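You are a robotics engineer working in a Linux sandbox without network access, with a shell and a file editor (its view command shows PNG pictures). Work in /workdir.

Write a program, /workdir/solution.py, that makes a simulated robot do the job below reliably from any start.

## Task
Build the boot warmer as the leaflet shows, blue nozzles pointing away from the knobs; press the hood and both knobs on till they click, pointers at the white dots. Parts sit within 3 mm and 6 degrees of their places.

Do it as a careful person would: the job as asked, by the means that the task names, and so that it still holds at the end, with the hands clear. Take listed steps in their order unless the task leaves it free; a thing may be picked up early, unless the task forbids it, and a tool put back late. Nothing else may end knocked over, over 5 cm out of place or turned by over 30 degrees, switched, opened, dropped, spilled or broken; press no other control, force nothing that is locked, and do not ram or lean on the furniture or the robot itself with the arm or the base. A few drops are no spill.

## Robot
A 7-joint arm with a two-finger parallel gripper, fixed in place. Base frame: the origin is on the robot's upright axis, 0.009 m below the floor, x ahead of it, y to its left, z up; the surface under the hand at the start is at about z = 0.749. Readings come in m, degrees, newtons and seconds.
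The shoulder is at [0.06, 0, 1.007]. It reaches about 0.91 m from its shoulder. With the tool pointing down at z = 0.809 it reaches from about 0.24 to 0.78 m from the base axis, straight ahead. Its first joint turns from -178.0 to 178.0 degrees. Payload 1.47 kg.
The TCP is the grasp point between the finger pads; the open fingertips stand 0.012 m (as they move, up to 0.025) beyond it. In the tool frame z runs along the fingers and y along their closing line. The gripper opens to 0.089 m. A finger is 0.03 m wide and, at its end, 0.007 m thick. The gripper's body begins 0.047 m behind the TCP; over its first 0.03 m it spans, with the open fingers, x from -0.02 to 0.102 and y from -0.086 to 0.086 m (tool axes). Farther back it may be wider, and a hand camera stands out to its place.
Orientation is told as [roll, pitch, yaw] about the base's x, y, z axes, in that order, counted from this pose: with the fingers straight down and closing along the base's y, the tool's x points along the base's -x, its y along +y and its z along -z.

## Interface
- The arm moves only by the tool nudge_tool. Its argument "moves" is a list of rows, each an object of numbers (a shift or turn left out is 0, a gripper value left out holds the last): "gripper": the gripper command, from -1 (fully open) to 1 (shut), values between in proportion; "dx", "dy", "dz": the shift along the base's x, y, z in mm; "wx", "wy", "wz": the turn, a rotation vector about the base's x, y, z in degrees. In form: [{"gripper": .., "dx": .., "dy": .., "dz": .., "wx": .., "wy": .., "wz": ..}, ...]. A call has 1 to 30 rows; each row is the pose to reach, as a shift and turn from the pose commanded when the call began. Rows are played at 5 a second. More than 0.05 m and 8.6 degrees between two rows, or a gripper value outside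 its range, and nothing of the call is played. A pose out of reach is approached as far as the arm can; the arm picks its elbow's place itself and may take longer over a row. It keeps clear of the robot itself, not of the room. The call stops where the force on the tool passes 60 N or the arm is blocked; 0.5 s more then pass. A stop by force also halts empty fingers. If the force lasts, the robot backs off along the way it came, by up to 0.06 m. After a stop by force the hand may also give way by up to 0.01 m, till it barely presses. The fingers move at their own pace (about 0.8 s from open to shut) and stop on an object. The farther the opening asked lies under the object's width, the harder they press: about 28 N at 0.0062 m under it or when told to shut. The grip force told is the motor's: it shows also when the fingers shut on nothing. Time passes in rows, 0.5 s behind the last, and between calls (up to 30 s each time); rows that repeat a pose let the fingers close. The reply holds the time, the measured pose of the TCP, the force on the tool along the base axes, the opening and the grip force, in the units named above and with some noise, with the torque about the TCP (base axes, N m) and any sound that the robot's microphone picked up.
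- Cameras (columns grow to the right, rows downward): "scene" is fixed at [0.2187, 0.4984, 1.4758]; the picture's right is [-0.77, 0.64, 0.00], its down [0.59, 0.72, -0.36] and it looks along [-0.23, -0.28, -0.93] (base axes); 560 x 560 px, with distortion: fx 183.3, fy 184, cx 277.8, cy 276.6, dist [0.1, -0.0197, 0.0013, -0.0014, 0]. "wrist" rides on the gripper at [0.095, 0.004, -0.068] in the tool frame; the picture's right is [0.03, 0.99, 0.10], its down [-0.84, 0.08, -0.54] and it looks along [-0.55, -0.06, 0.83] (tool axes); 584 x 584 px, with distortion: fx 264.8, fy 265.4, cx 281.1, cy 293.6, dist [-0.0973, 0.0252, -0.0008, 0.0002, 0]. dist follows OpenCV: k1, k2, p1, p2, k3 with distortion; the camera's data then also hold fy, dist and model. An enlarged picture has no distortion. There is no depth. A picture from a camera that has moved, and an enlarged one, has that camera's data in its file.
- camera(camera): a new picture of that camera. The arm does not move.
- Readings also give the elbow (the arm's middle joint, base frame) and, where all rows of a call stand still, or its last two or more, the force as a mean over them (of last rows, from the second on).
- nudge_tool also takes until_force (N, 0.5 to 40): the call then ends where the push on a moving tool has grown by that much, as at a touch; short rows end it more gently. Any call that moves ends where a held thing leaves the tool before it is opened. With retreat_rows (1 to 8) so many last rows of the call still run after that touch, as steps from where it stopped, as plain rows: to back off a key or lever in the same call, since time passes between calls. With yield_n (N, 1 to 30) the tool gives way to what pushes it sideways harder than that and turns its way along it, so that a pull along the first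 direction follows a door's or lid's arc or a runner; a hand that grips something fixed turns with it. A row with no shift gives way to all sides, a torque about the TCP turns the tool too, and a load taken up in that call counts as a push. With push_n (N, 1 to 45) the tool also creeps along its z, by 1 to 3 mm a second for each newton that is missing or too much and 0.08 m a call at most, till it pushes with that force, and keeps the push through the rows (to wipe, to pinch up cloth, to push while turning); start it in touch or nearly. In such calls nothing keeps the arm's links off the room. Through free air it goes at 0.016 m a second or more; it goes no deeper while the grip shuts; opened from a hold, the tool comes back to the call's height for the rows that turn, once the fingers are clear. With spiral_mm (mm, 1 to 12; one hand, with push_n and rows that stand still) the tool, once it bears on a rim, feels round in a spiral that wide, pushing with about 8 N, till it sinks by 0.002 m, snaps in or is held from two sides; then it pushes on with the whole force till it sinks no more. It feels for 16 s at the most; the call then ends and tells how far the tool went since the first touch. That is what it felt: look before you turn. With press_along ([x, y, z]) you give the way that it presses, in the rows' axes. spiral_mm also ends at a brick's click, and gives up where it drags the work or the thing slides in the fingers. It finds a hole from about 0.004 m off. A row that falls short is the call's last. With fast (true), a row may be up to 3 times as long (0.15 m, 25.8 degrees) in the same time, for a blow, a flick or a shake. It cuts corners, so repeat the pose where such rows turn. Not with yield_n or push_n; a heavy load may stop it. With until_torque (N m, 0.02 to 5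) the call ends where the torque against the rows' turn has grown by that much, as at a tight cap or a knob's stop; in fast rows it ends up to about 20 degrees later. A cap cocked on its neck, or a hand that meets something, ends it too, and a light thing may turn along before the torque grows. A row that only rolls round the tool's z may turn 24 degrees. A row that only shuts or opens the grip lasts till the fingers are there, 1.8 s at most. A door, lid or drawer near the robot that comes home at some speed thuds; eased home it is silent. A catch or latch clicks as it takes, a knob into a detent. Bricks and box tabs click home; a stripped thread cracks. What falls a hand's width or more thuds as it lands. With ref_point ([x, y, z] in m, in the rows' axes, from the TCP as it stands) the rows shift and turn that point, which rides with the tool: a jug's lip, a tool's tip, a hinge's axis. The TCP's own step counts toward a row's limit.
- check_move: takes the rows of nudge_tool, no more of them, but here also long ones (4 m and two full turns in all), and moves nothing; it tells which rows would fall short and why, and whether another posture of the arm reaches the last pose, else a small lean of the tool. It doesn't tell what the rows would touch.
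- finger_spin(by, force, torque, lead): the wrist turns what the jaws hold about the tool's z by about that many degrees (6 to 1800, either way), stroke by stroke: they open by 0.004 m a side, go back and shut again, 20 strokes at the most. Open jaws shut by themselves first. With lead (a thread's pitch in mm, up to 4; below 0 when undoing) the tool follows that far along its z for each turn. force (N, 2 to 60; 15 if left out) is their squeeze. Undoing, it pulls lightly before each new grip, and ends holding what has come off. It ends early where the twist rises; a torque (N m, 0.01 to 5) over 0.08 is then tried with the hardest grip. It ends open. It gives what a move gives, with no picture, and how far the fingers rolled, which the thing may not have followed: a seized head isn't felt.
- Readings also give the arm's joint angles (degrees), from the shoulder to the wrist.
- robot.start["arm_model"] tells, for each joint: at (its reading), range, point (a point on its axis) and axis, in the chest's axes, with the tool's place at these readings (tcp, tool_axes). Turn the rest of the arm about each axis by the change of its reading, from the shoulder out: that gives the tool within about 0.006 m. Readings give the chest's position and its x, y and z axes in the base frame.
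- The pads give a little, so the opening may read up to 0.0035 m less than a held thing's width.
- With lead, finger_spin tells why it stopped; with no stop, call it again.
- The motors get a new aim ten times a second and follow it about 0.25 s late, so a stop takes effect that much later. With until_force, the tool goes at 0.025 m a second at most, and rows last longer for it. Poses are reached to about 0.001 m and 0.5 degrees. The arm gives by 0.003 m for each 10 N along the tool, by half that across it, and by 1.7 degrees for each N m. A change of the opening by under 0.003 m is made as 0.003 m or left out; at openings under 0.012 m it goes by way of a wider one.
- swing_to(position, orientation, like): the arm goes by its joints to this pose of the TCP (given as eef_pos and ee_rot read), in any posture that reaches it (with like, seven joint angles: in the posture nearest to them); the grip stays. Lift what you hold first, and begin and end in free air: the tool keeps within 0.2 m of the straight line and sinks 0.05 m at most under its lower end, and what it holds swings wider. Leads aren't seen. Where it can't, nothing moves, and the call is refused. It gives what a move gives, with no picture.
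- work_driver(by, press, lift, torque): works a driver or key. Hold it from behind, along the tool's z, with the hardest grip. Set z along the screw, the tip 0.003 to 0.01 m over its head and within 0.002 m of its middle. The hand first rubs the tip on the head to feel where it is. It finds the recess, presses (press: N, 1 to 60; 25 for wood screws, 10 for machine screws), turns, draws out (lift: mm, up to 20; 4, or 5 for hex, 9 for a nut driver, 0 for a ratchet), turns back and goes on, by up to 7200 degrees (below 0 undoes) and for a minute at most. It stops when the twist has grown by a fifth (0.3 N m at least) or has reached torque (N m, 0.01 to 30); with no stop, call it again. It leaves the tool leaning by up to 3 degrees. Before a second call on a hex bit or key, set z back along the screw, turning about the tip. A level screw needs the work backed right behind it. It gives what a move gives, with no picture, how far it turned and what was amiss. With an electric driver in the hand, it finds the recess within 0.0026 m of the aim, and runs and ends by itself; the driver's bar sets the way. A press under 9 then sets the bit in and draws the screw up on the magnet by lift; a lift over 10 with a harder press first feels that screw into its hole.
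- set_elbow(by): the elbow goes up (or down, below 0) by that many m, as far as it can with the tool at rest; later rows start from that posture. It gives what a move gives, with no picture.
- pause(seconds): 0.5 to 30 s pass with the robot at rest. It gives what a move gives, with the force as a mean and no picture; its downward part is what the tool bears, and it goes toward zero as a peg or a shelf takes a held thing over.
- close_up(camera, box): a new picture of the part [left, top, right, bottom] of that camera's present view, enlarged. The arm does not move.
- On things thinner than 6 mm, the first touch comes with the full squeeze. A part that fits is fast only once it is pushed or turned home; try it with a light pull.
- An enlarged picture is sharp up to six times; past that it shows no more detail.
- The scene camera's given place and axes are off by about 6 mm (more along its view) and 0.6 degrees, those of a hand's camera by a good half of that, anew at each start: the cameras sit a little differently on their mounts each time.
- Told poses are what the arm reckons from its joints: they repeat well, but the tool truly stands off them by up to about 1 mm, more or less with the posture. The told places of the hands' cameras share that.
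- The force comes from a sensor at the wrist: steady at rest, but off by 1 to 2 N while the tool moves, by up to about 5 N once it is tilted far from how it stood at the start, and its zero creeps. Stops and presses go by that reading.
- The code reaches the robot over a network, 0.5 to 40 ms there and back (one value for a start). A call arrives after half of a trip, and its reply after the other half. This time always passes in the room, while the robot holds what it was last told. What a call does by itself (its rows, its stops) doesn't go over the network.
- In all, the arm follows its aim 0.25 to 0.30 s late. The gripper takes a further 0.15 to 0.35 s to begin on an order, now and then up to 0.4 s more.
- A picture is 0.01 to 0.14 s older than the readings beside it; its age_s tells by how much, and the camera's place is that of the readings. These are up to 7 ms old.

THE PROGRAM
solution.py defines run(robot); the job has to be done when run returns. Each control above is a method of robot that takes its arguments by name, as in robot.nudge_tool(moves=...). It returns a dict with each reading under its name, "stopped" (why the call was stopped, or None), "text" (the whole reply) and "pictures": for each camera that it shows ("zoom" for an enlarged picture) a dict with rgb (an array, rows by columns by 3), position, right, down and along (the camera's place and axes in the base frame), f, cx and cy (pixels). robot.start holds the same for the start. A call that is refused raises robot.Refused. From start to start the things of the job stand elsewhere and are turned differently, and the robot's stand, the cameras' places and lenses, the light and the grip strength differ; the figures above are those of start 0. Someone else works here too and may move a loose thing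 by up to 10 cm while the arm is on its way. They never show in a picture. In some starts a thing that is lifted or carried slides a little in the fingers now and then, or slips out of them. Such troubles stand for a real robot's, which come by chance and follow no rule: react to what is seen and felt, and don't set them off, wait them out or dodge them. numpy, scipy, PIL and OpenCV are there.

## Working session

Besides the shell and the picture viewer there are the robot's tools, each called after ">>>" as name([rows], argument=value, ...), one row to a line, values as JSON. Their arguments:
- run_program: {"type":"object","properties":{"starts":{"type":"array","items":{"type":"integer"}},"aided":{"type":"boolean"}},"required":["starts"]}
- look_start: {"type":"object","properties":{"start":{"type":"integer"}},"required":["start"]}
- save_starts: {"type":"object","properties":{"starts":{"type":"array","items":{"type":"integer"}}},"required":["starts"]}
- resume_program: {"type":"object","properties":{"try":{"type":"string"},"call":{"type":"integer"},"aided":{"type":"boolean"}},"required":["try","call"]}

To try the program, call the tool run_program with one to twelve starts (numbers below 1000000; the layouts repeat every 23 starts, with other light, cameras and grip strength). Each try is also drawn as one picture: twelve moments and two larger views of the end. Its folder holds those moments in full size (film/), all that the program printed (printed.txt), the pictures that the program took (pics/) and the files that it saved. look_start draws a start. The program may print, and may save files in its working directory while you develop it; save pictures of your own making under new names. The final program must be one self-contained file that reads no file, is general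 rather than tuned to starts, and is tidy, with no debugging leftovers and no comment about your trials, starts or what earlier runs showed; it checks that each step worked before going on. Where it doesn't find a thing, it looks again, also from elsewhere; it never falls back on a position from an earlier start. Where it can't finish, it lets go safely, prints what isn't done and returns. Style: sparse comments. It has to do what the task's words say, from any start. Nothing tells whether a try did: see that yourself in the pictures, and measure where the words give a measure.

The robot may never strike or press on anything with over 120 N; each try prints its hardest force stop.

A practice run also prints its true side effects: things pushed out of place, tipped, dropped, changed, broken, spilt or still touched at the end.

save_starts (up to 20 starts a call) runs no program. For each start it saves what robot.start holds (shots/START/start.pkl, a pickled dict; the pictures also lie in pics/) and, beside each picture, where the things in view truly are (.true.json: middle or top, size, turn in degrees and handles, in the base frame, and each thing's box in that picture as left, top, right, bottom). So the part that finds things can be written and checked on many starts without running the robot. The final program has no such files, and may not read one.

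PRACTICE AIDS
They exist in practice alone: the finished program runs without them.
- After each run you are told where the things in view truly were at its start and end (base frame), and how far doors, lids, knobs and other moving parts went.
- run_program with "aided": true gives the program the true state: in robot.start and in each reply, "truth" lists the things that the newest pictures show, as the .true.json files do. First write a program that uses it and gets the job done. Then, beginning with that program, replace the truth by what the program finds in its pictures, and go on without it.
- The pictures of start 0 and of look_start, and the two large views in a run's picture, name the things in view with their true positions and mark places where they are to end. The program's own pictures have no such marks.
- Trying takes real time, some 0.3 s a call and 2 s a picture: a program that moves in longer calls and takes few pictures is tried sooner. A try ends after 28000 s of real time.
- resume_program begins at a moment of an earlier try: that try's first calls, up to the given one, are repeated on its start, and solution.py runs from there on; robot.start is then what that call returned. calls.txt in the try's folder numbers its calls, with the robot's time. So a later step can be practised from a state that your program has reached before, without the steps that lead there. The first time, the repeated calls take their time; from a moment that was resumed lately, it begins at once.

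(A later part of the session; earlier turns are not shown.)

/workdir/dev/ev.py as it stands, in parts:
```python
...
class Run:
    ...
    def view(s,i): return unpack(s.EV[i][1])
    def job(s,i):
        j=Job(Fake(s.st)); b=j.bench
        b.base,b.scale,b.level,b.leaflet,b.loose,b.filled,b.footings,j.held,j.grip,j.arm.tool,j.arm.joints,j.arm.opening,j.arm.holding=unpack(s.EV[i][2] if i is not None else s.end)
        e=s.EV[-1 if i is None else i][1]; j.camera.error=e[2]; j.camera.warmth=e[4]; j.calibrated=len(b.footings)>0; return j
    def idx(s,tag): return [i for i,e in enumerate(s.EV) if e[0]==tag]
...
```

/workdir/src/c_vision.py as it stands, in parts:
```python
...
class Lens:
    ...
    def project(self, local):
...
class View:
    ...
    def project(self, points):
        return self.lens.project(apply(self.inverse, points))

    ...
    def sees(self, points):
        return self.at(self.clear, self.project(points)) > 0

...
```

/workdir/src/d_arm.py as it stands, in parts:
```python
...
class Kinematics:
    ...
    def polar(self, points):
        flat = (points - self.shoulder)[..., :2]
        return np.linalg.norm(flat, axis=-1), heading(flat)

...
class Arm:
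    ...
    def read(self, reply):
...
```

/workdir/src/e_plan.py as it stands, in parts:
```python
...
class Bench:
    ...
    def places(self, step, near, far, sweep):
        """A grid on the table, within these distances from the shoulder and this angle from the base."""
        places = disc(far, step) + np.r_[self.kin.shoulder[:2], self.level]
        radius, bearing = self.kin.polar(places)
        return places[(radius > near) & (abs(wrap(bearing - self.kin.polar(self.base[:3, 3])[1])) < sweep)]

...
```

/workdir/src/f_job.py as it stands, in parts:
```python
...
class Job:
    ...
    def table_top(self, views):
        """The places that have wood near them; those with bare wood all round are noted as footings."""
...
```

```bash
cd /workdir && cat src/f_job.py
```

```text
# ---------------------------------------------------------------- the job

AWKWARD = 5.5           # from this cost on, a part is rather set down and gripped anew
HARDEST_PRESS = 50.0


class Job:
    def __init__(self, robot):
        self.robot = robot
        self.arm = Arm(robot)
        self.kin = self.arm.kin
        self.camera = HandCamera(robot, self.arm)
        self.bench = Bench(self.kin)
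        self.calibrated = False
        self.held = None
        self.grip = None        # the tool's pose in the held part's frame
        self.pressed = set()    # seats whose parts were heard or felt to go home

    # ---- getting about

    def load(self):
        if not self.arm.holding:
            return NO_LOAD
        return apply(sized(np.linalg.inv(self.grip), self.held.scale), self.held.kind.skin[::3])

    def travel(self, goal):
        arm = self.arm
        if np.linalg.norm((arm.tool - goal)[:2, 3]) > 0.012 or np.linalg.norm(turn_between(arm.tool, goal)) > 6:
            up, joints, (over, *down) = self.bench.route(arm.tool, arm.joints, goal, hand_boxes(arm.opening), self.load())
            for pose in up:
                arm.move(pose)
            if arm.holding:
                arm.follow([*self.kin.forward(spaced(*joints, 7)[1:-1])[0], over], 0.03)
            else:
                arm.swing(joints[1])
            if distance(arm.tool, over) > 0.02:
                raise Trouble('the arm was held up on its way')
            for pose in down:
                arm.move(pose)
        arm.move(goal)
        arm.rest()

    def views_from(self, poses, points=None):
        """Yields a view from each of the poses that can be reached."""
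        for pose, joints in self.kin.reachable(list(poses)):
            if self.bench.clearance(pose[None], joints[None], hand_boxes(self.arm.opening), load=self.load())[0] > 0.025:
                with contextlib.suppress(NoWay):
                    self.travel(pose)
                    yield self.camera.look(points)

    def lookout(self, radius, bearing):
        height, bearing = self.bench.level + 0.37 + 0.08 * self.arm.holding, min(bearing, BESIDE_MAST - 2)
        return frame(self.kin.point_at(radius, bearing, height), tool_axes(bearing + 180, -28))

    # ---- finding things

    def search_base(self):
        scene = View(self.robot.camera(camera='scene')['pictures']['scene'])
        sweep = self.views_from(self.lookout(0.44, bearing) for bearing in (60, 20, -20, -60, -100, 0, 40, 100))
        for view in itertools.chain([scene], sweep):
            found = spot_base(view, self.bench.level)
            if found:
                self.bench.base, self.bench.scale = found
                return
        raise Trouble('the base is not in sight')

    def survey(self, variation):
        """Looks over the whole table and renews what is known of it."""
        bench = self.bench
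        if not self.calibrated:
            self.search_base()
        bearing = self.kin.polar(bench.base[:3, 3])[1] + 9 * variation
        side = np.sign(wrap(self.kin.polar(self.arm.tool[:3, 3])[1] - bearing)) or 1
        ring = ((0.4, 50), (0.34, 17), (0.34, -17), (0.4, -50), (0.54, -35), (0.5, 0), (0.54, 35))
        views = list(self.views_from(self.lookout(r + 0.04 * variation, bearing + side * b) for r, b in ring))
        self.locate_base(views)
        for some in (views[-3:], views[:-3]):
            leaflet = spot_leaflet(some, bench.places(0.012, 0.4, 1.1, 70))
            if leaflet is not None:
                bench.leaflet = leaflet
                break
        if not self.calibrated:
            views += self.calibrate(views)
        self.review(views)
        self.locate_parts(views)

    def locate_base(self, views):
        bench = self.bench
        shape = assembly(bench.filled, casing=True)
        nearest = sorted(views, key=lambda view: distance(view.pose, bench.base))[:3]
        scales = [bench.scale] if self.calibrated else np.arange(0.91, 1.13, 0.03)
        for radius, turns in ((0.03, (-3, 0, 3)), (0.14, range(-44, 45, 4))):
            shifts, options = disc(radius, 0.005), []
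            for turn, scale in itertools.product(turns, scales):
                pose = bench.base @ upright((0, 0, 0), turn)
                scores = sum(scan(view, BASE, sized(pose, scale), shifts, 0.005) for view in nearest)
                options.append((scores.max(), shifted(pose, shifts[scores.argmax()]), scale))
            _, pose, scale = max(options, key=lambda option: option[0])
            if self.adopt_base(views, shape, pose, scale, 8):
                return
        raise Trouble('the base is not where it was')

    def adopt_base(self, views, shape, pose, scale, reach):
        """Refines the base's pose and, until they are known, its size and the camera's mounting error."""
        def models(x):
            model = sized(slide(pose, x), scale * (1 + x[4] / 100))
            return [view.pose @ np.linalg.inv(offset(x[5:])) @ view.inverse @ model for view in views]

        doubt = 1e-3 if self.calibrated else 1
        x = align(shape, views, models, np.r_[10, 10, 12 * doubt, 3, np.array([4, 4, 4, 8, 0.5, 0.5, 0.5]) * doubt], reach)
        fit, seen = np.transpose([support(view, shape, model, MM) for view, model in zip(views, models(x))])
        if fit @ seen < 0.4 * seen.sum():
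            return False
        bench = self.bench
        bench.base, bench.scale = slide(pose, x), scale * (1 + x[4] / 100)
        bench.level = bench.base[2, 3]
        self.camera.error = self.camera.error @ offset(x[5:])
        for view in views:
            view.correct(self.camera.error)
        return True

    def calibrate(self, views):
        """Views the base from near and from several sides, which shows how the camera sits on the hand."""
        bench = self.bench
        middle = bench.on_base((0, 0, DECK))
        inward = self.kin.polar(middle)[1] + 180
        stations = ((100, 5, 0.24), (50, -45, 0.23), (0, 5, 0.22), (0, -50, 0.24), (-50, -45, 0.23), (-100, 5, 0.24))
        near = list(self.views_from(self.camera.aimed_at(middle, inward + turn, *rest) for turn, *rest in stations))
        if len(near) < 2 or not all(self.adopt_base(views + near, shape, bench.base, bench.scale, reach)
                                    for shape, reach in ((BASE, 8), (assembly(), 2))):
            raise Trouble('the base does not show clearly')
        around = bench.on_base(np.r_[spokes(40) * (220, 150, 0), spokes(40) * (300, 170, 0)])
        tones = np.vstack([view.at(view.tone, view.project(around))[view.sees(around)] for view in views])
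        self.camera.warmth = np.median(tones[:, 0] - tones[:, 2])
        for view in views + near:
            view.warmth = self.camera.warmth
        self.calibrated = True
        return near

    def review(self, views):
        """Opens each seat again whose part is no longer as it should be."""
        bench, sound = self.bench, set()
        for seat in bench.filled[::-1]:
            column = seat[1][:2]
            if column in sound or self.in_place(seat, views) or self.in_place(seat, self.close_views(bench.seated(seat))):
                sound.add(column)
            else:
                bench.filled.remove(seat)

    def in_place(self, seat, views):
        bench = self.bench
        part = bench.seated(seat)
        self.mask_before(views, part, [bench.seated(other) for other in bench.filled if other[1][:2] != seat[1][:2]])
        if part.kind in KNOBS:
            part.pose = part.pointer(views)[1]
        part.fit(views, (1, 1, 1, 0.3, 0.3, 6), 2 * MM)
        return part.match(views, MM) > 0.45 and abs(part.error(bench.seat_pose(seat))[2]) < 4.5

    def locate_parts(self, views):
        bench = self.bench
        wanted = [seat[0] for seat in SEATS if seat not in bench.filled]
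        if self.arm.holding:
            wanted.remove(self.held.kind)
        built = [bench.seated(seat).skin for seat in bench.filled]
        table = self.table_top(views)
        self.mask(views, built + [bench.on_base(BASE_SKIN)])
        candidates = [found for kind in dict.fromkeys(wanted)
                      for found in sightings(views, kind, bench.scale, table, [np.eye(3)], wanted.count(kind) + 4)]
        bench.loose, missing = choose(candidates, wanted, 0.6)
        for part in bench.loose:
            if part.kind in KNOBS:
                part.pose = part.pointer(views)[1]
        bench.footings += [part.middle for part in bench.loose] + list(bench.on_base(grid((-150, 150), (-85, 85), [0])))
        deck = bench.on_base(grid(np.arange(-150, 151, 4), np.arange(-84, 85, 4), [DECK]))
        for kind in missing:
            self.mask(views, built + [part.skin for part in bench.loose])
            seats = bench.on_base([seat[1] + rise * UP for seat in SEATS if seat[0] is kind and seat not in bench.filled
                                   for rise in range(0, kind.entry + 3, 3)])
            searches = ((np.r_[table, deck, seats], lying(kind)), (deck + 0.016 * UP, lying(kind)),
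                        (np.r_[table, deck][::2], leaning(kind)))
            for found in itertools.chain([candidates], (sightings(views, kind, bench.scale, *search, 8) for search in searches)):
                if self.confirm(kind, found):
                    break

    def mask(self, views, bodies):
        for view in views:
            view.correct(self.camera.error)
            for points in bodies:
                view.cover(points)

    def mask_before(self, views, part, others):
        for view in views:
            far = np.linalg.norm(part.middle - view.eye)
            self.mask([view], [other.skin for other in others if np.linalg.norm(other.middle - view.eye) < far])

    def table_top(self, views):
        """The places that have wood near them; those with bare wood all round are noted as footings."""
        bench = self.bench
        coarse, fine = (bench.places(step, 0.18, 1.0, 80) for step in (0.01, 0.004))
        grey, seen = np.sum([view.shows('grey', coarse) for view in views], 0)
        tree = KDTree(coarse)
        wood = (grey < 0.5 * seen)[tree.query(coarse, 140)[1]].mean(1)
        bench.footings += list(coarse[(wood > 0.97) & (np.linalg.norm(coarse - bench.base[:3, 3], axis=1) < 0.45)][::5])
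        return fine[wood[tree.query(fine)[1]] > 0.08]

    def close_views(self, part):
        inward = self.kin.polar(part.middle)[1] + 180
        stations = [(turn, lean, far) for far in (0.25, 0.36) for turn, lean in ((70, 0), (0, -10), (-70, 0), (0, -60), (40, -45), (-40, -45))]
        poses = (self.camera.aimed_at(part.middle, inward + turn, *rest) for turn, *rest in stations)
        return list(itertools.islice(self.views_from(poses, part.skin), 3))

    def confirm(self, kind, candidates):
        """Takes a closer look at the likeliest candidates for a part that is missing."""
        bench = self.bench
        fresh = [(match, part) for match, part in candidates if not any(part.overlaps(other) for other in bench.loose)]
        for part in choose(fresh, [kind] * 2, 0.45)[0]:
            views = self.close_views(part)
            if views:
                self.mask_before(views, part, bench.parts())
                part.fit(views, FREE, 3 * MM)
                part.find_top(views, FREE)
                if part.match(views, 0.5 * MM) > 0.5:
                    bench.loose.append(part)
                    return True
        return False

    # ---- picking

    def seat_for(self, kind):
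        """The farthest seat of the present step that takes this kind of part, or None."""
        seats = [seat for seat in self.open_seats() if seat[0] is kind]
        return max(seats, key=lambda seat: self.kin.polar(self.bench.on_base(seat[1]))[0], default=None)

    def grip_for(self, part):
        """A grip that takes the part to its seat, or else to a place where it can be gripped anew."""
        return best_way(self.bench, part, self.seat_for(part.kind), lambda way: plan_grip(self.bench, part, way), AWKWARD)[1]

    def due_parts(self):
        """The parts for the present step: fallen ones first, then those that are hardest to reach."""
        parts = [part for part in self.bench.loose if self.seat_for(part.kind)]
        return sorted(parts, key=lambda part: -(part.tilt // 20) - 20 * part.pose[2, 3] - self.kin.polar(part.middle)[0])

    def next_part(self):
        """A part to take and its grip: one that is due, or else one that is in the way of such a part."""
        def first(parts):
            return next(((part, grip) for part, grip in zip(parts, map(self.grip_for, parts)) if grip is not None), None)

        found = first(self.due_parts())
        for part in self.due_parts():
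            if found:
                break
            cost, start, by = plan_shove(self.bench, part)
            if cost > NO_GRIP_YET:
                near = [other for other in self.bench.loose if 0 < distance(other.pose, part.pose) < 0.2 and not other.restaged]
                found = first(sorted(near, key=lambda other: distance(other.pose, part.pose)))
            if start is not None and not found:
                self.shove(part, start, by)
                raise Trouble(f'the {part.kind.name} had to be pushed into the open')
        if not found:
            raise Trouble(f'found no {self.open_seats()[0][0].name} that can be taken')
        return found

    def shove(self, part, start, by):
        arm = self.arm
        arm.set_opening(0)
        self.travel(shifted(start, STAND_OFF * UP))
        if arm.follow([start], 0.005, until_force=6):
            arm.follow([shifted(start, by)], 0.005, until_force=8)
            part.pose = shifted(part.pose, (arm.tool - start)[:3, 3])
            arm.shift(-0.004 * unit(by))
        arm.move(shifted(arm.tool, STAND_OFF * UP), 0.012)

    def inspect(self, part):
        views = [self.camera.look(part.skin)]
        part.slide_onto(views, [part.pose], disc(0.008, 0.001))
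        part.fit(views, STANDING, 1.5 * MM)
        part.find_top(views, STANDING)
        if part.match(views, 0.6 * MM) < 0.45:
            raise Trouble(f'the {part.kind.name} is not where it was')

    def take(self, part, grip, replan):
        """Looks at the part from close by and shuts the fingers on it."""
        arm = self.arm
        arm.set_opening(width_of(part) + FINGER_PLAY)
        for _ in range(3):
            before = part.pose
            self.travel(backed_off(part.pose @ grip))
            self.inspect(part)
            if distance(before, part.pose) < 0.003 and np.linalg.norm(turn_between(before, part.pose)) < 6:
                break
            grip = replan()
            if grip is None:
                raise Trouble(f'the {part.kind.name} cannot be gripped')
        else:
            raise Trouble(f'the {part.kind.name} does not keep still')
        arm.move(backed_off(part.pose @ grip))
        if not arm.follow([part.pose @ grip], 0.005, until_force=8):
            self.back_off()
            raise Trouble(f'the hand met something at the {part.kind.name}')
        arm.nudge([{'gripper': 1}])
        if abs(arm.opening - width_of(part) + 0.002) > 0.006:
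            arm.set_opening(max(arm.opening, width_of(part)) + FINGER_PLAY)
            self.back_off()
            raise Trouble(f'the fingers missed the {part.kind.name}')
        arm.holding = part.handled = True
        self.bench.loose.remove(part)
        self.held, self.grip = part, grip

    def pick(self):
        part, grip = self.next_part()
        self.take(part, grip, lambda: self.grip_for(part))
        self.arm.move(shifted(self.arm.tool, STAND_OFF * UP), 0.012)

    def back_off(self):
        self.arm.move(backed_off(self.arm.tool), 0.012)

    def release(self):
        self.held.pose = self.held_pose()
        self.bench.loose.append(self.held)
        self.arm.set_opening(self.arm.opening + FINGER_PLAY)
        self.back_off()

    # ---- placing

    def held_pose(self):
        return self.arm.tool @ np.linalg.inv(self.grip)

    def measure_grip(self, view):
        """Sees how the part sits in the fingers, where it may have slid or tipped."""
        part, tool = self.held, self.arm.tool
        part.pose = self.held_pose()
        slid = Part(part.kind, part.pose, part.scale)
        pads = tool @ frame((0, 0, 0.015))
        tipped = [pads @ offset((0, 0, 0, 0, tip, 0)) @ np.linalg.inv(pads) @ part.pose for tip in range(-30, 31, 3)]
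        slid.slide_onto([view], tipped, grid(np.arange(-14, 15), [0], np.arange(-6, 21)) * MM @ tool[:3, :3].T)
        for guess in (part, slid):
            guess.fit([view], (1, 0.7, 1, 0.4, 1.5, 3), 1.5 * MM, tool[:3, :3])
        if slid.match([view], 0.4 * MM) > part.match([view], 0.4 * MM) + 0.04:
            part.pose = slid.pose
        self.grip = np.linalg.inv(part.pose) @ tool

    def measure_seat(self, seat, views):
        bench = self.bench
        self.mask(views, [self.held.skin])
        shape, pivot = assembly(bench.filled), bench.seat_pose(seat)
        base = sized(np.linalg.inv(pivot) @ bench.base, bench.scale)
        x = align(shape, views, lambda x: [pivot @ offset(x) @ base] * len(views), (2, 2, 0.3, 0.05, 0.05, 0.5), 6)
        if agreement(views, shape, pivot @ offset(x) @ base, 0.6 * MM) < 0.35:
            raise Trouble('the base is not where it was')
        return pivot @ offset(x)

    def aim(self, goal):
        """The tool pose that puts the held part at the goal; a round part keeps its spin."""
        if not self.held.kind.keyed:
            goal = goal @ upright((0, 0, 0), heading(self.held_pose()[:3, 0] @ goal[:3, :3]))
        return goal @ self.grip

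    def deliver(self):
        bench, part = self.bench, self.held
        seat = self.seat_for(part.kind)
        way, end = best_way(bench, part, seat, lambda way: plan_end(bench, part, self.grip, way), AWKWARD - 2)
        with contextlib.suppress(NoWay):
            if way:
                return self.place(end, seat) if way.final else self.put_down(end)
        self.let_go()
        raise Trouble(f'there was no room for the {part.kind.name}')

    def put_down(self, end):
        arm, part = self.arm, self.held
        self.travel(shifted(end @ self.grip, HOVER * UP))
        part.pose = self.held_pose()
        self.measure_grip(self.camera.look(part.skin))
        down = self.aim(end)
        arm.move(shifted(down, 0.008 * UP), 0.01)
        arm.follow([shifted(down, -0.002 * UP)], 0.001, until_force=4)
        part.restaged = True
        self.release()

    def place(self, end, seat):
        arm, part = self.arm, self.held
        entry = part.kind.entry * part.scale * MM
        short = round(distance(end, self.bench.seat_pose(seat)), 4)
        self.travel(shifted(end @ self.grip, (entry + HOVER - short) * UP))
        part.pose = expected = self.held_pose()
        views = [self.camera.look(np.r_[part.skin, self.bench.on_base(seat[1] + 25 * spokes(8))]), self.camera.look()]
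        self.measure_grip(views[0])
        if distance(part.pose, expected) > 0.004 or np.linalg.norm(turn_between(part.pose, expected)) > 5:
            return      # it has moved in the fingers, so the way to the seat is planned again
        goal = self.measure_seat(seat, views)
        home = self.aim(goal)
        ready = shifted(home, (entry + 0.004) * UP)
        arm.move(ready, 0.01)
        arm.settle(ready, np.linalg.inv(self.grip)[:3, 3])
        if self.insert(home, goal, short):
            self.release()
            self.pressed = self.pressed | {seat} if arm.clicked else self.pressed - {seat}
            self.secure(part, seat, goal)
        else:
            arm.move(shifted(ready, HOVER * UP), 0.01)

    def insert(self, home, goal, short):
        """Feels the held part onto its seat, as far as the grip can push it or short of that; False if it stays on the rim."""
        def rise():
            return self.held_pose()[2, 3] - goal[2, 3] - short

        arm, kind = self.arm, self.held.kind
        rim = (kind.entry - 1.8) * self.held.scale * MM - short
        idle, arm.clicked = arm.force, False
        arm.follow([shifted(home, (short or -0.004) * UP)], 0.002, until_force=5)
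        for feel_round in (False, True):
            if feel_round:
                arm.nudge([{'dz': 0}] * 3, push_n=9, spiral_mm=3, press_along=[0, 0, -1])
            if rise() > (3 if kind.clicks else 1) * MM:
                arm.press(idle, rise() + 0.002, 12, lambda push: (short or push > 3) and rise() < MM)
            if rise() < rim:
                return True
        return False

    def secure(self, part, seat, goal):
        """Checks a part that stands on its seat, and presses or turns it till it is right."""
        for _ in range(5):
            self.measure_seated(part, goal)
            _, rise, turn = part.error(goal)
            proud = seat not in self.pressed and (part.kind.clicks or rise > 0.0015)
            if not part.stands_on(goal) or (proud and part.kind is BOOT):
                return
            if proud:
                if self.press_home(part, goal):
                    self.pressed.add(seat)
            elif abs(turn) > 2.5:
                self.turn_on_seat(part, goal)
            else:
                self.bench.loose.remove(part)
                self.bench.filled.append(seat)
                return

    def measure_seated(self, part, goal):
        views = [self.camera.look(np.r_[part.skin, Part(part.kind, goal, part.scale).skin])]
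        start = goal @ upright((0, 0, 0), heading(part.pose[:3, 0] @ goal[:3, :3]))
        part.slide_onto(views, [start], np.arange(0, part.kind.entry + 4, 0.5)[:, None] * MM * UP)
        if part.kind in KNOBS:
            part.pose = part.pointer(views)[1]
        part.fit(views, (0.3, 0.3, 2, 1, 1, 6), 1.5 * MM)
        if part.match(views, 0.6 * MM) < 0.4:
            raise Trouble(f'the {part.kind.name} is not on its seat')

    def press_home(self, part, goal):
        """Presses on the part's top with shut fingers; True once it has clicked or is felt to be home."""
        arm, kind = self.arm, part.kind
        above = (kind.height * part.scale * MM + fingertip(0)) * UP
        poses = np.array([frame(goal[:3, 3] + above, tool_axes(*way)) for way in grid(np.arange(0, 360, 15), (0, -12, -24))])
        costs = self.bench.rate(poses, hand_boxes(0), part) + 40 * (1 + poses[:, 2, 2])
        if not np.isfinite(costs).any():
            raise Trouble(f'there is no room to press the {kind.name}')
        home = poses[costs.argmin()]

        def rise():
            return arm.tool[2, 3] - home[2, 3]

        start = shifted(home, (part.pose[2, 3] - goal[2, 3] + 0.005) * UP)
        self.travel(shifted(start, 0.015 * UP))
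        arm.set_opening(0)
        arm.move(start, 0.005)
        idle = arm.force
        arm.follow([shifted(home, -0.004 * UP)], 0.0015, until_force=5)
        push = arm.press(idle, rise() + 0.003, HARDEST_PRESS, lambda push: arm.clicked if kind.clicks else push > 8 and rise() < 0.3 * MM)
        done = arm.clicked if kind.clicks and push < HARDEST_PRESS - 5 else rise() < 0.0024
        self.back_off()
        return done

    def turn_on_seat(self, part, goal):
        def grip():
            return plan_grip(self.bench, part, Way([goal], 0, keyed=True))[1]

        first = grip()
        if first is None:
            raise Trouble(f'there is no room to turn the {part.kind.name}')
        self.take(part, first, grip)
        self.measure_grip(self.camera.look(part.skin))
        turn = heading(goal[:3, 0] @ part.pose[:3, :3])
        self.arm.follow([part.pose @ upright((0, 0, 0), angle) @ self.grip for angle in spaced(0.0, turn, 2)[1:]])
        self.release()

    # ---- the whole

    def open_seats(self):
        """The seats of the first step that isn't complete."""
        return next(filter(None, ([seat for seat in step if seat not in self.bench.filled] for step in STEPS)), [])

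    def advance(self):
        """Takes one part a step further."""
        if not self.arm.holding:
            for seat, part in itertools.product(self.open_seats(), self.bench.loose):
                goal = self.bench.seat_pose(seat)
                if part.kind is seat[0] and part.stands_on(goal) and not part.handled and self.close_views(part):
                    part.handled = True
                    return self.secure(part, seat, goal)
            self.pick()
        self.deliver()

    def build(self):
        """Works till a survey finds every seat filled, or till nothing is gained any more."""
        known, best, setbacks, tries = False, 0, 0, 0
        while setbacks < 8 and tries < 18:
            try:
                if not known or not self.open_seats():
                    self.survey((0, 0, 1, -1)[setbacks % 4])
                    known = True
                    if not self.open_seats():
                        return
                self.advance()
            except (Trouble, self.robot.Refused) as trouble:
                print(f'Looking again: {trouble}.')
                known, setbacks = False, setbacks + 1
            tries += 1
            if len(self.bench.filled) > best:
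                best, setbacks, tries = len(self.bench.filled), 0, 0

    def let_go(self):
        """Sets the held part down on a bare place, or else on what is under it."""
        bench, part = self.bench, self.held
        if not self.arm.holding:
            return None
        way, end = best_way(bench, part, None, lambda way: plan_end(bench, part, self.grip, way), AWKWARD)
        with contextlib.suppress(NoWay):
            if way:
                return self.put_down(end)
        self.arm.follow([shifted(self.arm.tool, (bench.level - self.arm.tool[2, 3]) * UP)], 0.005, until_force=4)
        return self.release()

    def withdraw(self):
        for radius in (0.4, 0.34, 0.46):
            try:
                self.let_go()
                return self.travel(self.lookout(radius, self.kin.polar(self.arm.tool[:3, 3])[1]))
            except (Trouble, self.robot.Refused) as trouble:
                print(f'While withdrawing: {trouble}.')


def run(robot):
    job = Job(robot)
    try:
        job.build()
    finally:
        job.withdraw()
    left = [seat[0].name for seat in SEATS if seat not in job.bench.filled]
    print(f'Not fitted: {", ".join(left)}.' if left else 'The boot warmer is built.')
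```

```bash
cd /workdir && cat dev/dbg.py dev/x_drop.py dev/log.sh dev/ev.py; ls; ls runs 2>/dev/null | tail -20
```

```text
# ---- dev instrumentation
import pickle, time, traceback, sys, re
np.set_printoptions(precision=2, suppress=True, linewidth=170)
LOG = []; EV = []; J = {}
class Tap:
    def __init__(s, r): s.r = r; s.start = r.start; s.Refused = r.Refused; s.n = 0; s.t = 0; s.truth = r.start.get('truth')
    def __getattr__(s, name):
        def f(**kw):
            s.n += 1
            try: r = getattr(s.r, name)(**kw)
            except s.Refused as e: print('  REFUSED', s.n, name, e); raise
            s.t = r.get('time_s', s.t); s.truth = r.get('truth') or s.truth
            if 'eef_pos' in r:
                opts = {k: v for k, v in kw.items() if k not in ('moves', 'position', 'orientation', 'like', 'press_along')}
                extra = ' | '.join(l for l in r['text'].split('\n') if l and not re.match(r'(time_s|eef_pos|ee_rot|force|mean force|wrist_torque|opening|gripper_force|joint|elbow|chest|stops so)', l))
                LOG.append((s.n, name, opts, {k: v for k, v in r.items() if k not in ('pictures', 'truth')}))
                if r['stopped'] and opts.get('until_force', 8) > 6 or 'push_n' in opts or re.search('heard|sound|click|thud|short', extra):
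                    print('    #%d t%.0f %s p%s F%s o%.1f %s' % (s.n, s.t, opts, np.array(r['eef_pos']) * 1e3, np.array(r.get('mean force', r['force'])), r['opening'] * 1e3, re.sub('; the commanded.*','',extra).replace('the force on the tool changed by as much as was asked','touch')[:200]))
            return r
        return f
_vi = View.__init__
def vi(self, picture, *a, **k):
    _vi(self, picture, *a, **k); self.picture = picture; self.n = J['tap'].n if J else 0
View.__init__ = vi
def pack(o):
    if isinstance(o, View): return ('VIEW', dict(o.picture, rgb=cv2.imencode('.png', o.picture['rgb'])[1]), np.linalg.inv(o.told) @ o.pose, o.hand, o.warmth, o.n)
    if isinstance(o, Part): return ('PART', o.kind.name, o.pose.copy(), o.scale)
    if isinstance(o, Kind): return ('KIND', o.name)
    if isinstance(o, (list, tuple)): return type(o)(pack(x) for x in o)
    return o
def state():
    j = J['job']; b = j.bench
    return pack([b.base, b.scale, b.level, b.leaflet, list(b.loose), list(b.filled), list(b.footings), j.held, j.grip, j.arm.tool, j.arm.joints, j.arm.opening, j.arm.holding])
_look = HandCamera.look
def look(self, *a, **k):
    v = _look(self, *a, **k); EV.append((sys._getframe(1).f_code.co_name, pack(v), state(), J['tap'].truth)); J['view'] = v; return v
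HandCamera.look = look
def six(a, b):
    d = np.linalg.inv(a) @ b; return np.r_[d[:3, 3] / MM, turn_between(np.eye(4), d)]
def hook(cls, name, before=None, after=None):
    f = getattr(cls, name, None)
    if f is None: return
    def g(self, *a, **k):
        t = time.process_time(); m = before(self, *a) if before else None; r = None
        try:
            r = f(self, *a, **k); return r
        finally:
            if after:
                o = after(self, m, r, *a)
                if o is not None: print('  %s #%d %s [%.0fs]' % (name, J['tap'].n, o, time.process_time() - t))
    setattr(cls, name, g)
_ag = agreement
def agreement(*a): J['ag'] = _ag(*a); return J['ag']
_ch = choose
def choose(c, w, l):
    r = _ch(c, w, l); print('  choose', ' '.join('%s%s%.2f' % (p.kind.name.split()[p.kind in (PIPE, FILTER, HOOD)][:2], '' if p.tilt < 20 else '~', m) for m, p in c if p in r[0]) + ' miss ' + str([k.name for k in r[1]]) + ' next ' + ' '.join('%s%.2f' % (p.kind.name[:6], m) for m, p in sorted(c, key=lambda x: -x[0]) if m > .33 and not any(p.overlaps(o) for o in r[0]))[:70]); return r
hook(Job, 'adopt_base', None, lambda s, m, r, *a: '%s base %s yaw %.1f s %.4f err %s n%d' % (r, s.bench.base[:3, 3] * 1e3, heading(s.bench.base[:3, 0]), s.bench.scale, six(np.eye(4), s.camera.error), len(a[0])))
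hook(Job, 'locate_parts', None, lambda s, m, r, *a: 'loose %d filled %d' % (len(s.bench.loose), len(s.bench.filled)) + (' NO LEAFLET' if s.bench.leaflet is None else ''))
hook(Job, 'confirm', None, lambda s, m, r, k, c: '%s %s %s' % (k.name, r, r and ('at %s tilt %.0f m%.2f' % (s.bench.loose[-1].middle * 1e3, s.bench.loose[-1].tilt, J['ag']))))
hook(Job, 'next_part', None, lambda s, m, r, *a: r and '== %s r%.2f b%.0f tilt %.0f%s t%.0f' % (r[0].kind.name, *s.kin.polar(r[0].middle), np.degrees(np.arctan2(-r[1][2, 0], -r[1][2, 2])), 'M' * int(abs(r[1][2, 1]) > .05), J['tap'].t))
hook(Job, 'inspect', lambda s, p: p.pose, lambda s, m, r, p: '%s m%.2f' % (six(m, p.pose), J['ag']))
hook(Job, 'measure_grip', lambda s, *a: s.grip, lambda s, m, r, v: '%s m%.2f' % (-six(m, s.grip), s.held.match([v], .4 * MM)))
hook(Job, 'measure_seat', lambda s, seat, v: s.bench.seat_pose(seat), lambda s, m, r, seat, v: '%s %s m%.2f' % (seat[1], r is not None and six(m, r), J['ag']))
hook(Job, 'insert', None, lambda s, m, r, home, goal, short: '%s foot %s click %s q%s' % (r, six(goal, s.held_pose())[:3], s.arm.clicked, s.arm.joints.round()))
hook(Job, 'measure_seated', None, lambda s, m, r, p, g: '%s %s tilt %.1f m%.2f' % (p.kind.name, np.array(p.error(g)) * (1e3, 1e3, 1), p.tilt, J['ag']))
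hook(Job, 'press_home', None, lambda s, m, r, p, g: '%s click %s' % (r, s.arm.clicked))
hook(Arm, 'press', lambda s, *a: s.tool[2, 3], lambda s, m, r, *a: 'F %s sank %.1f of %.1f' % (r and round(r), (m - s.tool[2, 3]) * 1e3, a[1] * 1e3))
for name in ('turn_on_seat', 'shove', 'let_go', 'make_room'): hook(Job, name, None, lambda s, m, r, *a: str(r))
hook(Job, 'put_down', None, lambda s, m, r, e: 'at %s tilt %.0f' % (s.held.middle * 1e3, s.held.tilt))
_er = Part.error
def er(p, g): J['er'] = _er(p, g); return J['er']
Part.error = er
hook(Job, 'in_place', None, lambda s, m, r, seat, v: J.setdefault('rv', []).append('%s%s%.2f/%.0f' % (seat[0].name[:2], '' if r else '!', J['ag'], J['er'][2])))
hook(Job, 'review', None, lambda s, m, r, v: ' '.join(J.pop('rv', [])) or None)
def run(robot):
    J['tap'] = tap = Tap(robot); J['job'] = job = Job(tap); t = time.process_time()
    for f in (job.build, job.withdraw):
        try: f()
        except Exception: traceback.print_exc(file=sys.stdout)
    pickle.dump(({k: v for k, v in robot.start.items() if k != 'pictures'}, EV, LOG, state()), open('ev.pkl', 'wb'))
    try: v = verdict(job)
    except Exception as e: v = 'no verdict %r' % e
    print(' ' * 2500 + '\nEND filled %d calls %d t %.0f cpu %.0f | %s | %s' % (len(job.bench.filled), tap.n, tap.t, time.process_time() - t, v, '; '.join(J['tr'])[:300]))
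def ti(self, *a): J.setdefault('tr', []).append(str(a[0]).replace('the ', '')[:34]); Exception.__init__(self, *a)
Trouble.__init__ = ti
def verdict(job):
    J.setdefault('tr', [])
    if not J['tap'].truth: return ''
    T = [x for e in EV[-7:] for x in e[3]]; b = [x for x in T if x['name'] == 'blower base'][-1]; s = b['size'][0] / .3
    def tpose(x):
        P = upright(np.r_[x['centre'][:2], x['foot_top_z'][0]], x['yaw']); return P @ frame((0, -.0114 * s, 0)) if x['name'] == 'boot nozzle' else P
    out = []; worst = np.zeros(3)
    for k, place in SEATS:
        g = tpose(b) @ frame(np.array(place) * s * MM); c = [six(g, tpose(x)) for x in T if x['name'] == k.name]
        if not c: out.append(k.name + ' unseen'); continue
        e = min(c, key=lambda e: np.linalg.norm(e[:3])); e = np.array([np.hypot(*e[:2]), e[2], e[5] * k.keyed]); worst = np.maximum(worst, abs(e))
        if (abs(e) > (2.4, 2, 3)).any(): out.append('%s %s' % (k.name, e))
    return 'worst %s %s' % (worst, ' '.join(out)[:90])


# ---- practice only: open the fingers at a random moment of a carry
_nudge = Arm.nudge
DR = {'rng': None, 'at': None}
def nudge(self, rows, **o):
    if DR['rng'] is None: DR['rng'] = np.random.default_rng(int(self.robot.start['pictures']['wrist']['rgb'].sum()))
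    if not self.holding: DR['at'] = None
    elif DR['at'] is None: DR['at'] = DR['rng'].uniform(3, 32) if DR['rng'].random() < .38 else 1e9
    if self.holding and not o:
        DR['at'] -= len(rows)
        if DR['at'] < 0:
            rows = rows[:int(len(rows) + DR['at']) + 1]; rows[-1] = dict(rows[-1], gripper=float(1 - 2 * (self.opening + .012) / FULL_OPENING)); rows.append(rows[-1]); self.holding = False
            _nudge(self, rows); p = J['job'].held_pose(); b = J['job'].bench
            print('FORCED', J['job'].held.kind.name, (apply(np.linalg.inv(b.base), p[:3, 3]) * 1e3).round()); raise Trouble('D')
    _nudge(self, rows, **o)
Arm.nudge = nudge
#!/bin/bash
# usage: log.sh run [before] [after] [pattern]
grep -v '^ *$' /workdir/runs/*$1/printed.txt | grep -v 'adopt\|locate_parts\|  review\|measure_seat ' | sed -E 's/ \[[0-9]s\]$//; s/ +/ /g; s/(choose) ([a-z]{2}[0-9.]+ )+/\1 .. /' | grep -B${2:-3} -A${3:-3} -E "${4:-Looking|While|REFUSED|Traceback}" | cut -c1-170 | uniq
exec(open('/workdir/dev/off.py').read())
def unpack(o):
    if isinstance(o,tuple) and o and isinstance(o[0],str):
        if o[0]=='VIEW':
            p=dict(o[1],rgb=cv2.imdecode(o[1]['rgb'],1)); v=View(p,o[2],o[3],o[4]); v.rgb=p['rgb']; v.n=o[5]; v.err=o[2]; return v
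        if o[0]=='PART': return Part(KN[o[1]],o[2],o[3])
        if o[0]=='KIND': return KN[o[1]]
    if isinstance(o,(list,tuple)): return type(o)(unpack(x) for x in o)
    return o
class Fake:
    Refused=Exception
    def __init__(s,st): s.start=st
def six(a,b):
    d=np.linalg.inv(a)@b; return np.r_[d[:3,3]/MM,turn_between(np.eye(4),d)]
class Run:
    def __init__(s,name):
        s.dir=sorted(glob.glob(f'/workdir/runs/*{name}'))[-1]; s.st,s.EV,s.LOG,s.end=pickle.load(open(s.dir+'/ev.pkl','rb'))
        w=json.load(open(s.dir+'/pics/000_wrist.json')); w['rgb']=cv2.imread(s.dir+'/pics/000_wrist.png'); w['dist']=np.array(w['dist']); s.st['pictures']={'wrist':w}
    def view(s,i): return unpack(s.EV[i][1])
    def job(s,i):
        j=Job(Fake(s.st)); b=j.bench
        b.base,b.scale,b.level,b.leaflet,b.loose,b.filled,b.footings,j.held,j.grip,j.arm.tool,j.arm.joints,j.arm.opening,j.arm.holding=unpack(s.EV[i][2] if i is not None else s.end)
        e=s.EV[-1 if i is None else i][1]; j.camera.error=e[2]; j.camera.warmth=e[4]; j.calibrated=len(b.footings)>0; return j
    def idx(s,tag): return [i for i,e in enumerate(s.EV) if e[0]==tag]
    def at(s,n): return [i for i,e in enumerate(s.EV) if e[1][5]<=n][-1]
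dev
pics
runs
shots
solution.py
src
start0
v
009_start46
010_start46
010_start49
011_start46
012_start46
012_start49
013_start46
013_start49
014_start46
014_start49
015_start46
015_start58
015_start59
015_start60
015_start61
015_start62
016_start63
016_start64
016_start65
016_start66
```

```bash
cd /workdir && cat dev/off.py dev/t_fall.py
```

```text
import sys,pickle,glob,time,json
for f in sorted(glob.glob('/workdir/src/[a-z]_*.py')): exec(compile(open(f).read(),f,'exec'))
np.set_printoptions(precision=2,suppress=True,linewidth=170)
KINDS=[k for k,_ in SEATS]; KN={k.name:k for k in KINDS}
def tpose(x,s):
    P=upright(np.r_[x['centre'][:2],x['foot_top_z'][0]],x['yaw'])
    return P@frame((0,-.0114*s,0)) if x['name']=='boot nozzle' else P
def load(n):
    T,st,mount,log=pickle.load(open(glob.glob(f'/workdir/runs/*_start{n}/data.pkl')[0],'rb'))
    V=[]
    for tag,p,q,op,_ in log:
        p=dict(p,rgb=cv2.imdecode(p['rgb'],1)); v=View(p,np.eye(4)); v.tag=tag; v.rgb=p['rgb']
        if tag=='wide':
            for c in box_corners(hand_boxes(op)[:6]): v.cover(apply(v.pose@np.linalg.inv(mount),c))
        V.append(v)
    return T,T[0]['size'][0]/.3,V,st
def draw(v,items,z=1):
    im=cv2.resize(np.clip(np.exp(v.tone)-14,0,255).astype(np.uint8),None,fx=z,fy=z); im[cv2.resize(v.clear,None,fx=z,fy=z)==0]//=2
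    for sh,m in items:
        for u in v.trace(sh,m)[1]: cv2.circle(im,tuple(np.round((u+.5)*z-.5).astype(int)),0 if z==1 else 1,(0,255,255),-1)
    return im[...,::-1]
def truecal(v,T,s):
    # per-view camera correction from the truth
    for reach in (10,6,4,2,2):
        M=[]
        for x in T:
            sh=KN[x['name']].shape if x['name'] in KN else BASE; m=sized(tpose(x,s),s); p,u,n=v.trace(sh,m); w,c=v.edges_near(u,n,reach); M.append((apply(m,p),u+w[:,None]*n,n,c))
        P,U,N,C=(np.concatenate(a) for a in zip(*M))
        f=lambda x:((v.lens.project(apply(np.linalg.inv(v.pose@offset(x)),P))-U)*N).sum(1)
        r=f(np.zeros(6)); J=np.array([f(e)-r for e in np.eye(6)*1e-3]).T*1e3; x=np.zeros(6)
        for i in range(5): w=C/(1+((r+J@x)/reach*2)**2); x=-np.linalg.solve(J.T@(J*w[:,None])+np.eye(6),J.T@(w*r))
        v.correct(np.linalg.inv(v.told)@v.pose@offset(x))
# planner test on randomly fallen parts
exec(open('/workdir/dev/ev.py').read())
rng=np.random.default_rng(int(sys.argv[1])); N=int(sys.argv[2]); only=sys.argv[3:] 
R=Run('014_start46'); j0=R.job(R.idx('inspect')[0]); rel=np.linalg.inv(j0.bench.base)@j0.bench.leaflet
def short(k): return k.name.split()[k in (PIPE,FILTER,HOOD)][:2]
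IMS=[]
for it in range(N):
    n=rng.integers(23)
    st=pickle.load(open(f'/workdir/shots/{n}/start.pkl','rb')); T=json.load(open(f'/workdir/shots/{n}/pics/000_scene.true.json'))['things']
    j=Job(Fake(st)); B=j.bench; s=B.scale=T[0]['size'][0]/.3; B.base=tpose(T[0],s); B.level=B.base[2,3]; B.leaflet=B.base@rel
    B.loose=[Part(KN[x['name']],tpose(x,s),s) for x in T[1:] if x['name'] in KN]; B.footings=[p.middle for p in B.loose]+list(B.on_base(grid((-150, 150), (-85, 85), [0])))
    while True:
        i=rng.integers(15); k=SEATS[i][0]
        if not only or short(k) in only: break
    for seat in SEATS[:i+1]:
        c=[p for p in B.loose if p.kind is seat[0]]
        if c: B.loose.remove(max(c,key=lambda p:j.kin.polar(p.middle)[0]))
    B.filled=SEATS[:i]
    att=(lying(k)[1:]+([rotation(y=180)] if k in (HOOD,CARTRIDGE,*KNOBS) else [])); a=att[rng.integers(len(att))]
    P=B.places(.01,.28,.78,60); P=P[Delaunay(np.array(B.footings)[:,:2]).find_simplex(P[:,:2])>=0]
    mode=rng.integers(3)
    while True:
        q=P[rng.integers(len(P))] if mode<2 else B.on_base((rng.uniform(-140,140),rng.uniform(-75,75),DECK))
        yaw=rng.uniform(0,360) if mode!=1 else heading(B.base[:3,0])+90*rng.integers(4)+rng.normal()*3
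        p=Part(k,shifted(resting(k,rotation(z=yaw)@a@rotation(z=0 if k is BOOT else rng.uniform(0,360)),s),q),s)
        def hit():
            l=apply(np.linalg.inv(sized(B.base,s)),p.skin)
            return ((abs(l[:,:2])<(150,85)).all(1)&(l[:,2]<55)).any() or any(((np.hypot(l[:,0]-x,l[:,1]-y)<r)&(l[:,2]<t)).any() for x,y,r,t in BOSSES) or any(cdist(p.skin,o.skin).min()<.002 for o in B.parts() if np.linalg.norm(o.middle-p.middle)<.12) or p.holds(B.obstacles()).any()
        if hit(): continue
        if mode==2: break
        u=unit(np.cross(p.pose[:3,2]+rng.normal(size=3)*.01,UP))*.002
        for _ in range(40):
            p.pose=shifted(p.pose,u)
            if hit(): p.pose=shifted(p.pose,-u); break
        else: continue
        break
    gap=cdist(p.skin[::5],B.obstacles()[::2]).min()
    B.footings+=list(B.on_base(grid((-420,420),(-80,150),[0])))
    B.loose.append(p); t0=time.time(); r,b=j.kin.polar(p.middle)
    o=['m%d'%mode+'L%d %s%d tilt%.0f r%.2f b%.0f ax%.0f gap%.0f:'%(n,short(k),i,p.tilt,r,b,wrap(heading(p.pose[:3,2])-b),gap*1e3)]
    for stage in range(5):
        seat=j.seat_for(k); g=j.grip_for(p)
        if g is None:
            push=plan_shove(B,p); o.append('c%.0f'%push[0]); push=push[1] is not None and push[1:]
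            if push:
                p.pose=shifted(p.pose,push[1]); o.append('push%.0f'%(np.linalg.norm(push[1])*1e3))
                if (abs(apply(np.linalg.inv(sized(B.base,s)),p.middle)[:2])>(150,85)).any() and p.middle[2]>B.level+.05: p.pose=shifted(p.pose,unit(push[1])*.05+(B.level-p.skin[:,2].min())*UP); o.append('off')
                continue
            G=np.array([g for _,g,_ in grips_on(p,-1)]).reshape(-1,4,4)
            o.append('NOGRIP opts %d picks %d spots %d'%(len(G),np.isfinite(B.rate(p.pose@G,working_boxes(p),p)).sum(),len(B.free_spots(p)))); break
        cp=B.rate((p.pose@g)[None],working_boxes(p),p)[0]; lean=angle_between(-(p.pose@g)[:3,2],UP)
        way,end=best_way(B,p,seat,lambda way: plan_end(B,p,g,way),AWKWARD-2)
        if way is None: o.append('NOEND'); break
        p.pose=end; p.restaged=True
        o.append('[%.0f/%.1f>%s%.0f/%.1f+%.0f]'%(lean,cp,'SEAT' if way.final else 'up' if p.tilt<9 else 'lie',angle_between(-(p.pose@g)[:3,2],UP),B.rate((p.pose@g)[None],working_boxes(p),p)[0],(p.skin[:,2].min()-(B.seat_pose(seat)[2,3] if way.final else B.level))*1e3))
        if way.final: break
        p.pose=shifted(p.pose,(B.level-p.skin[:,2].min())*UP)
    else: o.append('LOOP')
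    if 'NO' in o[-1] or 'LOOP' in o[-1]:
        im=np.zeros((240,330,3),np.uint8)
        for pts,col in ((B.obstacles(p),None),(p.skin,(0,0,255))):
            L=apply(np.linalg.inv(B.base),pts); L=L[np.argsort(L[:,2])]; ok=(abs(L[:,0])<.41)&(abs(L[:,1])<.29); L=L[ok]
            im[(120-L[:,1]*400).astype(int),(165+L[:,0]*400).astype(int)]=col or np.clip(90+L[:,2:]*1500,0,255)
        cv2.putText(im,' '.join(o[0].split()[:3]),(3,14),0,.5,(0,255,255),1); IMS.append(im); pickle.dump(IMS,open(f'/tmp/ims{sys.argv[1]}.pkl','wb'))
    print(*o,'%.0fs'%(time.time()-t0),flush=True)
```

```bash
cd /workdir && cat > /tmp/t66.py <<'EOF'
exec(open('/workdir/dev/ev.py').read())
R=Run('016_start66')
print([(i,e[0],e[1][5]) for i,e in enumerate(R.EV[:22])])
i0=R.idx('inspect')[0]
j=R.job(i0); B=j.bench
T={}
for e in R.EV[:i0]:
    for x in e[3]: T.setdefault((x['name'],tuple(np.round(x['centre'][:2],2))),x)
kn=[x for k,x in T.items() if 'knob' in k[0]]
for x in kn: print(x['name'],x['centre'],j.kin.polar(np.array(x['centre'])))
print('base',j.kin.polar(B.base[:3,3]))
V=[R.view(i) for i in range(i0) if R.EV[i][0]=='views_from']
for v in V:
    print(v.n, j.kin.polar(v.eye), [ (v.project(np.array(x['centre'])).round(), bool(v.sees(np.array(x['centre'])))) for x in kn])
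tab=j.table_top(V)
for x in kn: print(np.linalg.norm(tab[:,:2]-x['centre'][:2],axis=1).min())
P=B.places(0.004,0.18,1.0,80)
for x in kn: print(np.linalg.norm(P[:,:2]-x['centre'][:2],axis=1).min())
ims=[]
for v in V[:6]:
    im=v.rgb.copy()
    for u in v.project(tab[::23]): 
        if (u>0).all() and (u<584).all(): im[int(u[1]),int(u[0])]=(0,255,0)
    ims.append(im[...,::-1])
cv2.imwrite('/workdir/v/a.png',np.vstack([np.hstack(ims[:3]),np.hstack(ims[3:6])]))
EOF
python3 /tmp/t66.py
```

```text
[(0, 'views_from', 6), (1, 'views_from', 11), (2, 'views_from', 16), (3, 'views_from', 21), (4, 'views_from', 26), (5, 'views_from', 31), (6, 'views_from', 36), (7, 'views_from', 41), (8, 'views_from', 46), (9, 'views_from', 51), (10, 'views_from', 56), (11, 'views_from', 61), (12, 'views_from', 66), (13, 'inspect', 72), (14, 'place', 81), (15, 'place', 82), (16, 'measure_seated', 91), (17, 'inspect', 97), (18, 'views_from', 102), (19, 'views_from', 107), (20, 'views_from', 112), (21, 'views_from', 117)]
timer knob [0.275, -0.102, 0.754] (np.float64(0.23799849768433415), np.float64(-25.39575807798844))
heat knob [0.316, -0.224, 0.754] (np.float64(0.3402107654087389), np.float64(-41.194797203589154))
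base (np.float64(0.4340788914907405), np.float64(1.311811826347233))
6 (np.float64(0.38565457458715563), np.float64(18.133797916750435)) [(array([364., 351.]), True), (array([419., 351.]), False)]
11 (np.float64(0.44623244716179034), np.float64(51.069882400333)) [(array([387., 419.]), True), (array([427., 443.]), False)]
16 (np.float64(0.585153182423201), np.float64(36.08302102616827)) [(array([374., 449.]), False), (array([421., 461.]), False)]
21 (np.float64(0.5473696218278832), np.float64(0.9138493320332133)) [(array([336., 398.]), True), (array([389., 382.]), False)]
26 (np.float64(0.5851410265055768), np.float64(-33.91303148140538)) [(array([277., 404.]), True), (array([311., 365.]), True)]
31 (np.float64(0.4363104471267026), np.float64(17.51440731560587)) [(array([136., 269.]), True), (array([174., 323.]), True)]
36 (np.float64(0.3918689752073774), np.float64(-7.671325105032986)) [(array([199., 450.]), False), (array([294., 523.]), False)]
41 (np.float64(0.5483873235930475), np.float64(1.0677881820684056)) [(array([348., 339.]), True), (array([421., 326.]), True)]
46 (np.float64(0.38690729515736677), np.float64(9.921109698426502)) [(array([479., 307.]), True), (array([500., 221.]), True)]
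51 (np.float64(0.42800402783110497), np.float64(-14.922625021443649)) [(array([512.,  86.]), True), (array([ 564., -230.]), False)]
56 (np.float64(0.44459057530747137), np.float64(17.940217306401244)) [(array([-123.,  726.]), False), (array([127., 936.]), False)]
61 (np.float64(0.45912349620748266), np.float64(4.431475364028327)) [(array([691., 854.]), False), (array([1133.,  775.]), False)]
66 (np.float64(0.4393787328731513), np.float64(-8.732631300130018)) [(array([1299.,   -9.]), False), (array([1765., -869.]), False)]
0.07561378776387281
0.01692113766860848
0.0021736835096214124
6.999999999998674e-05
```

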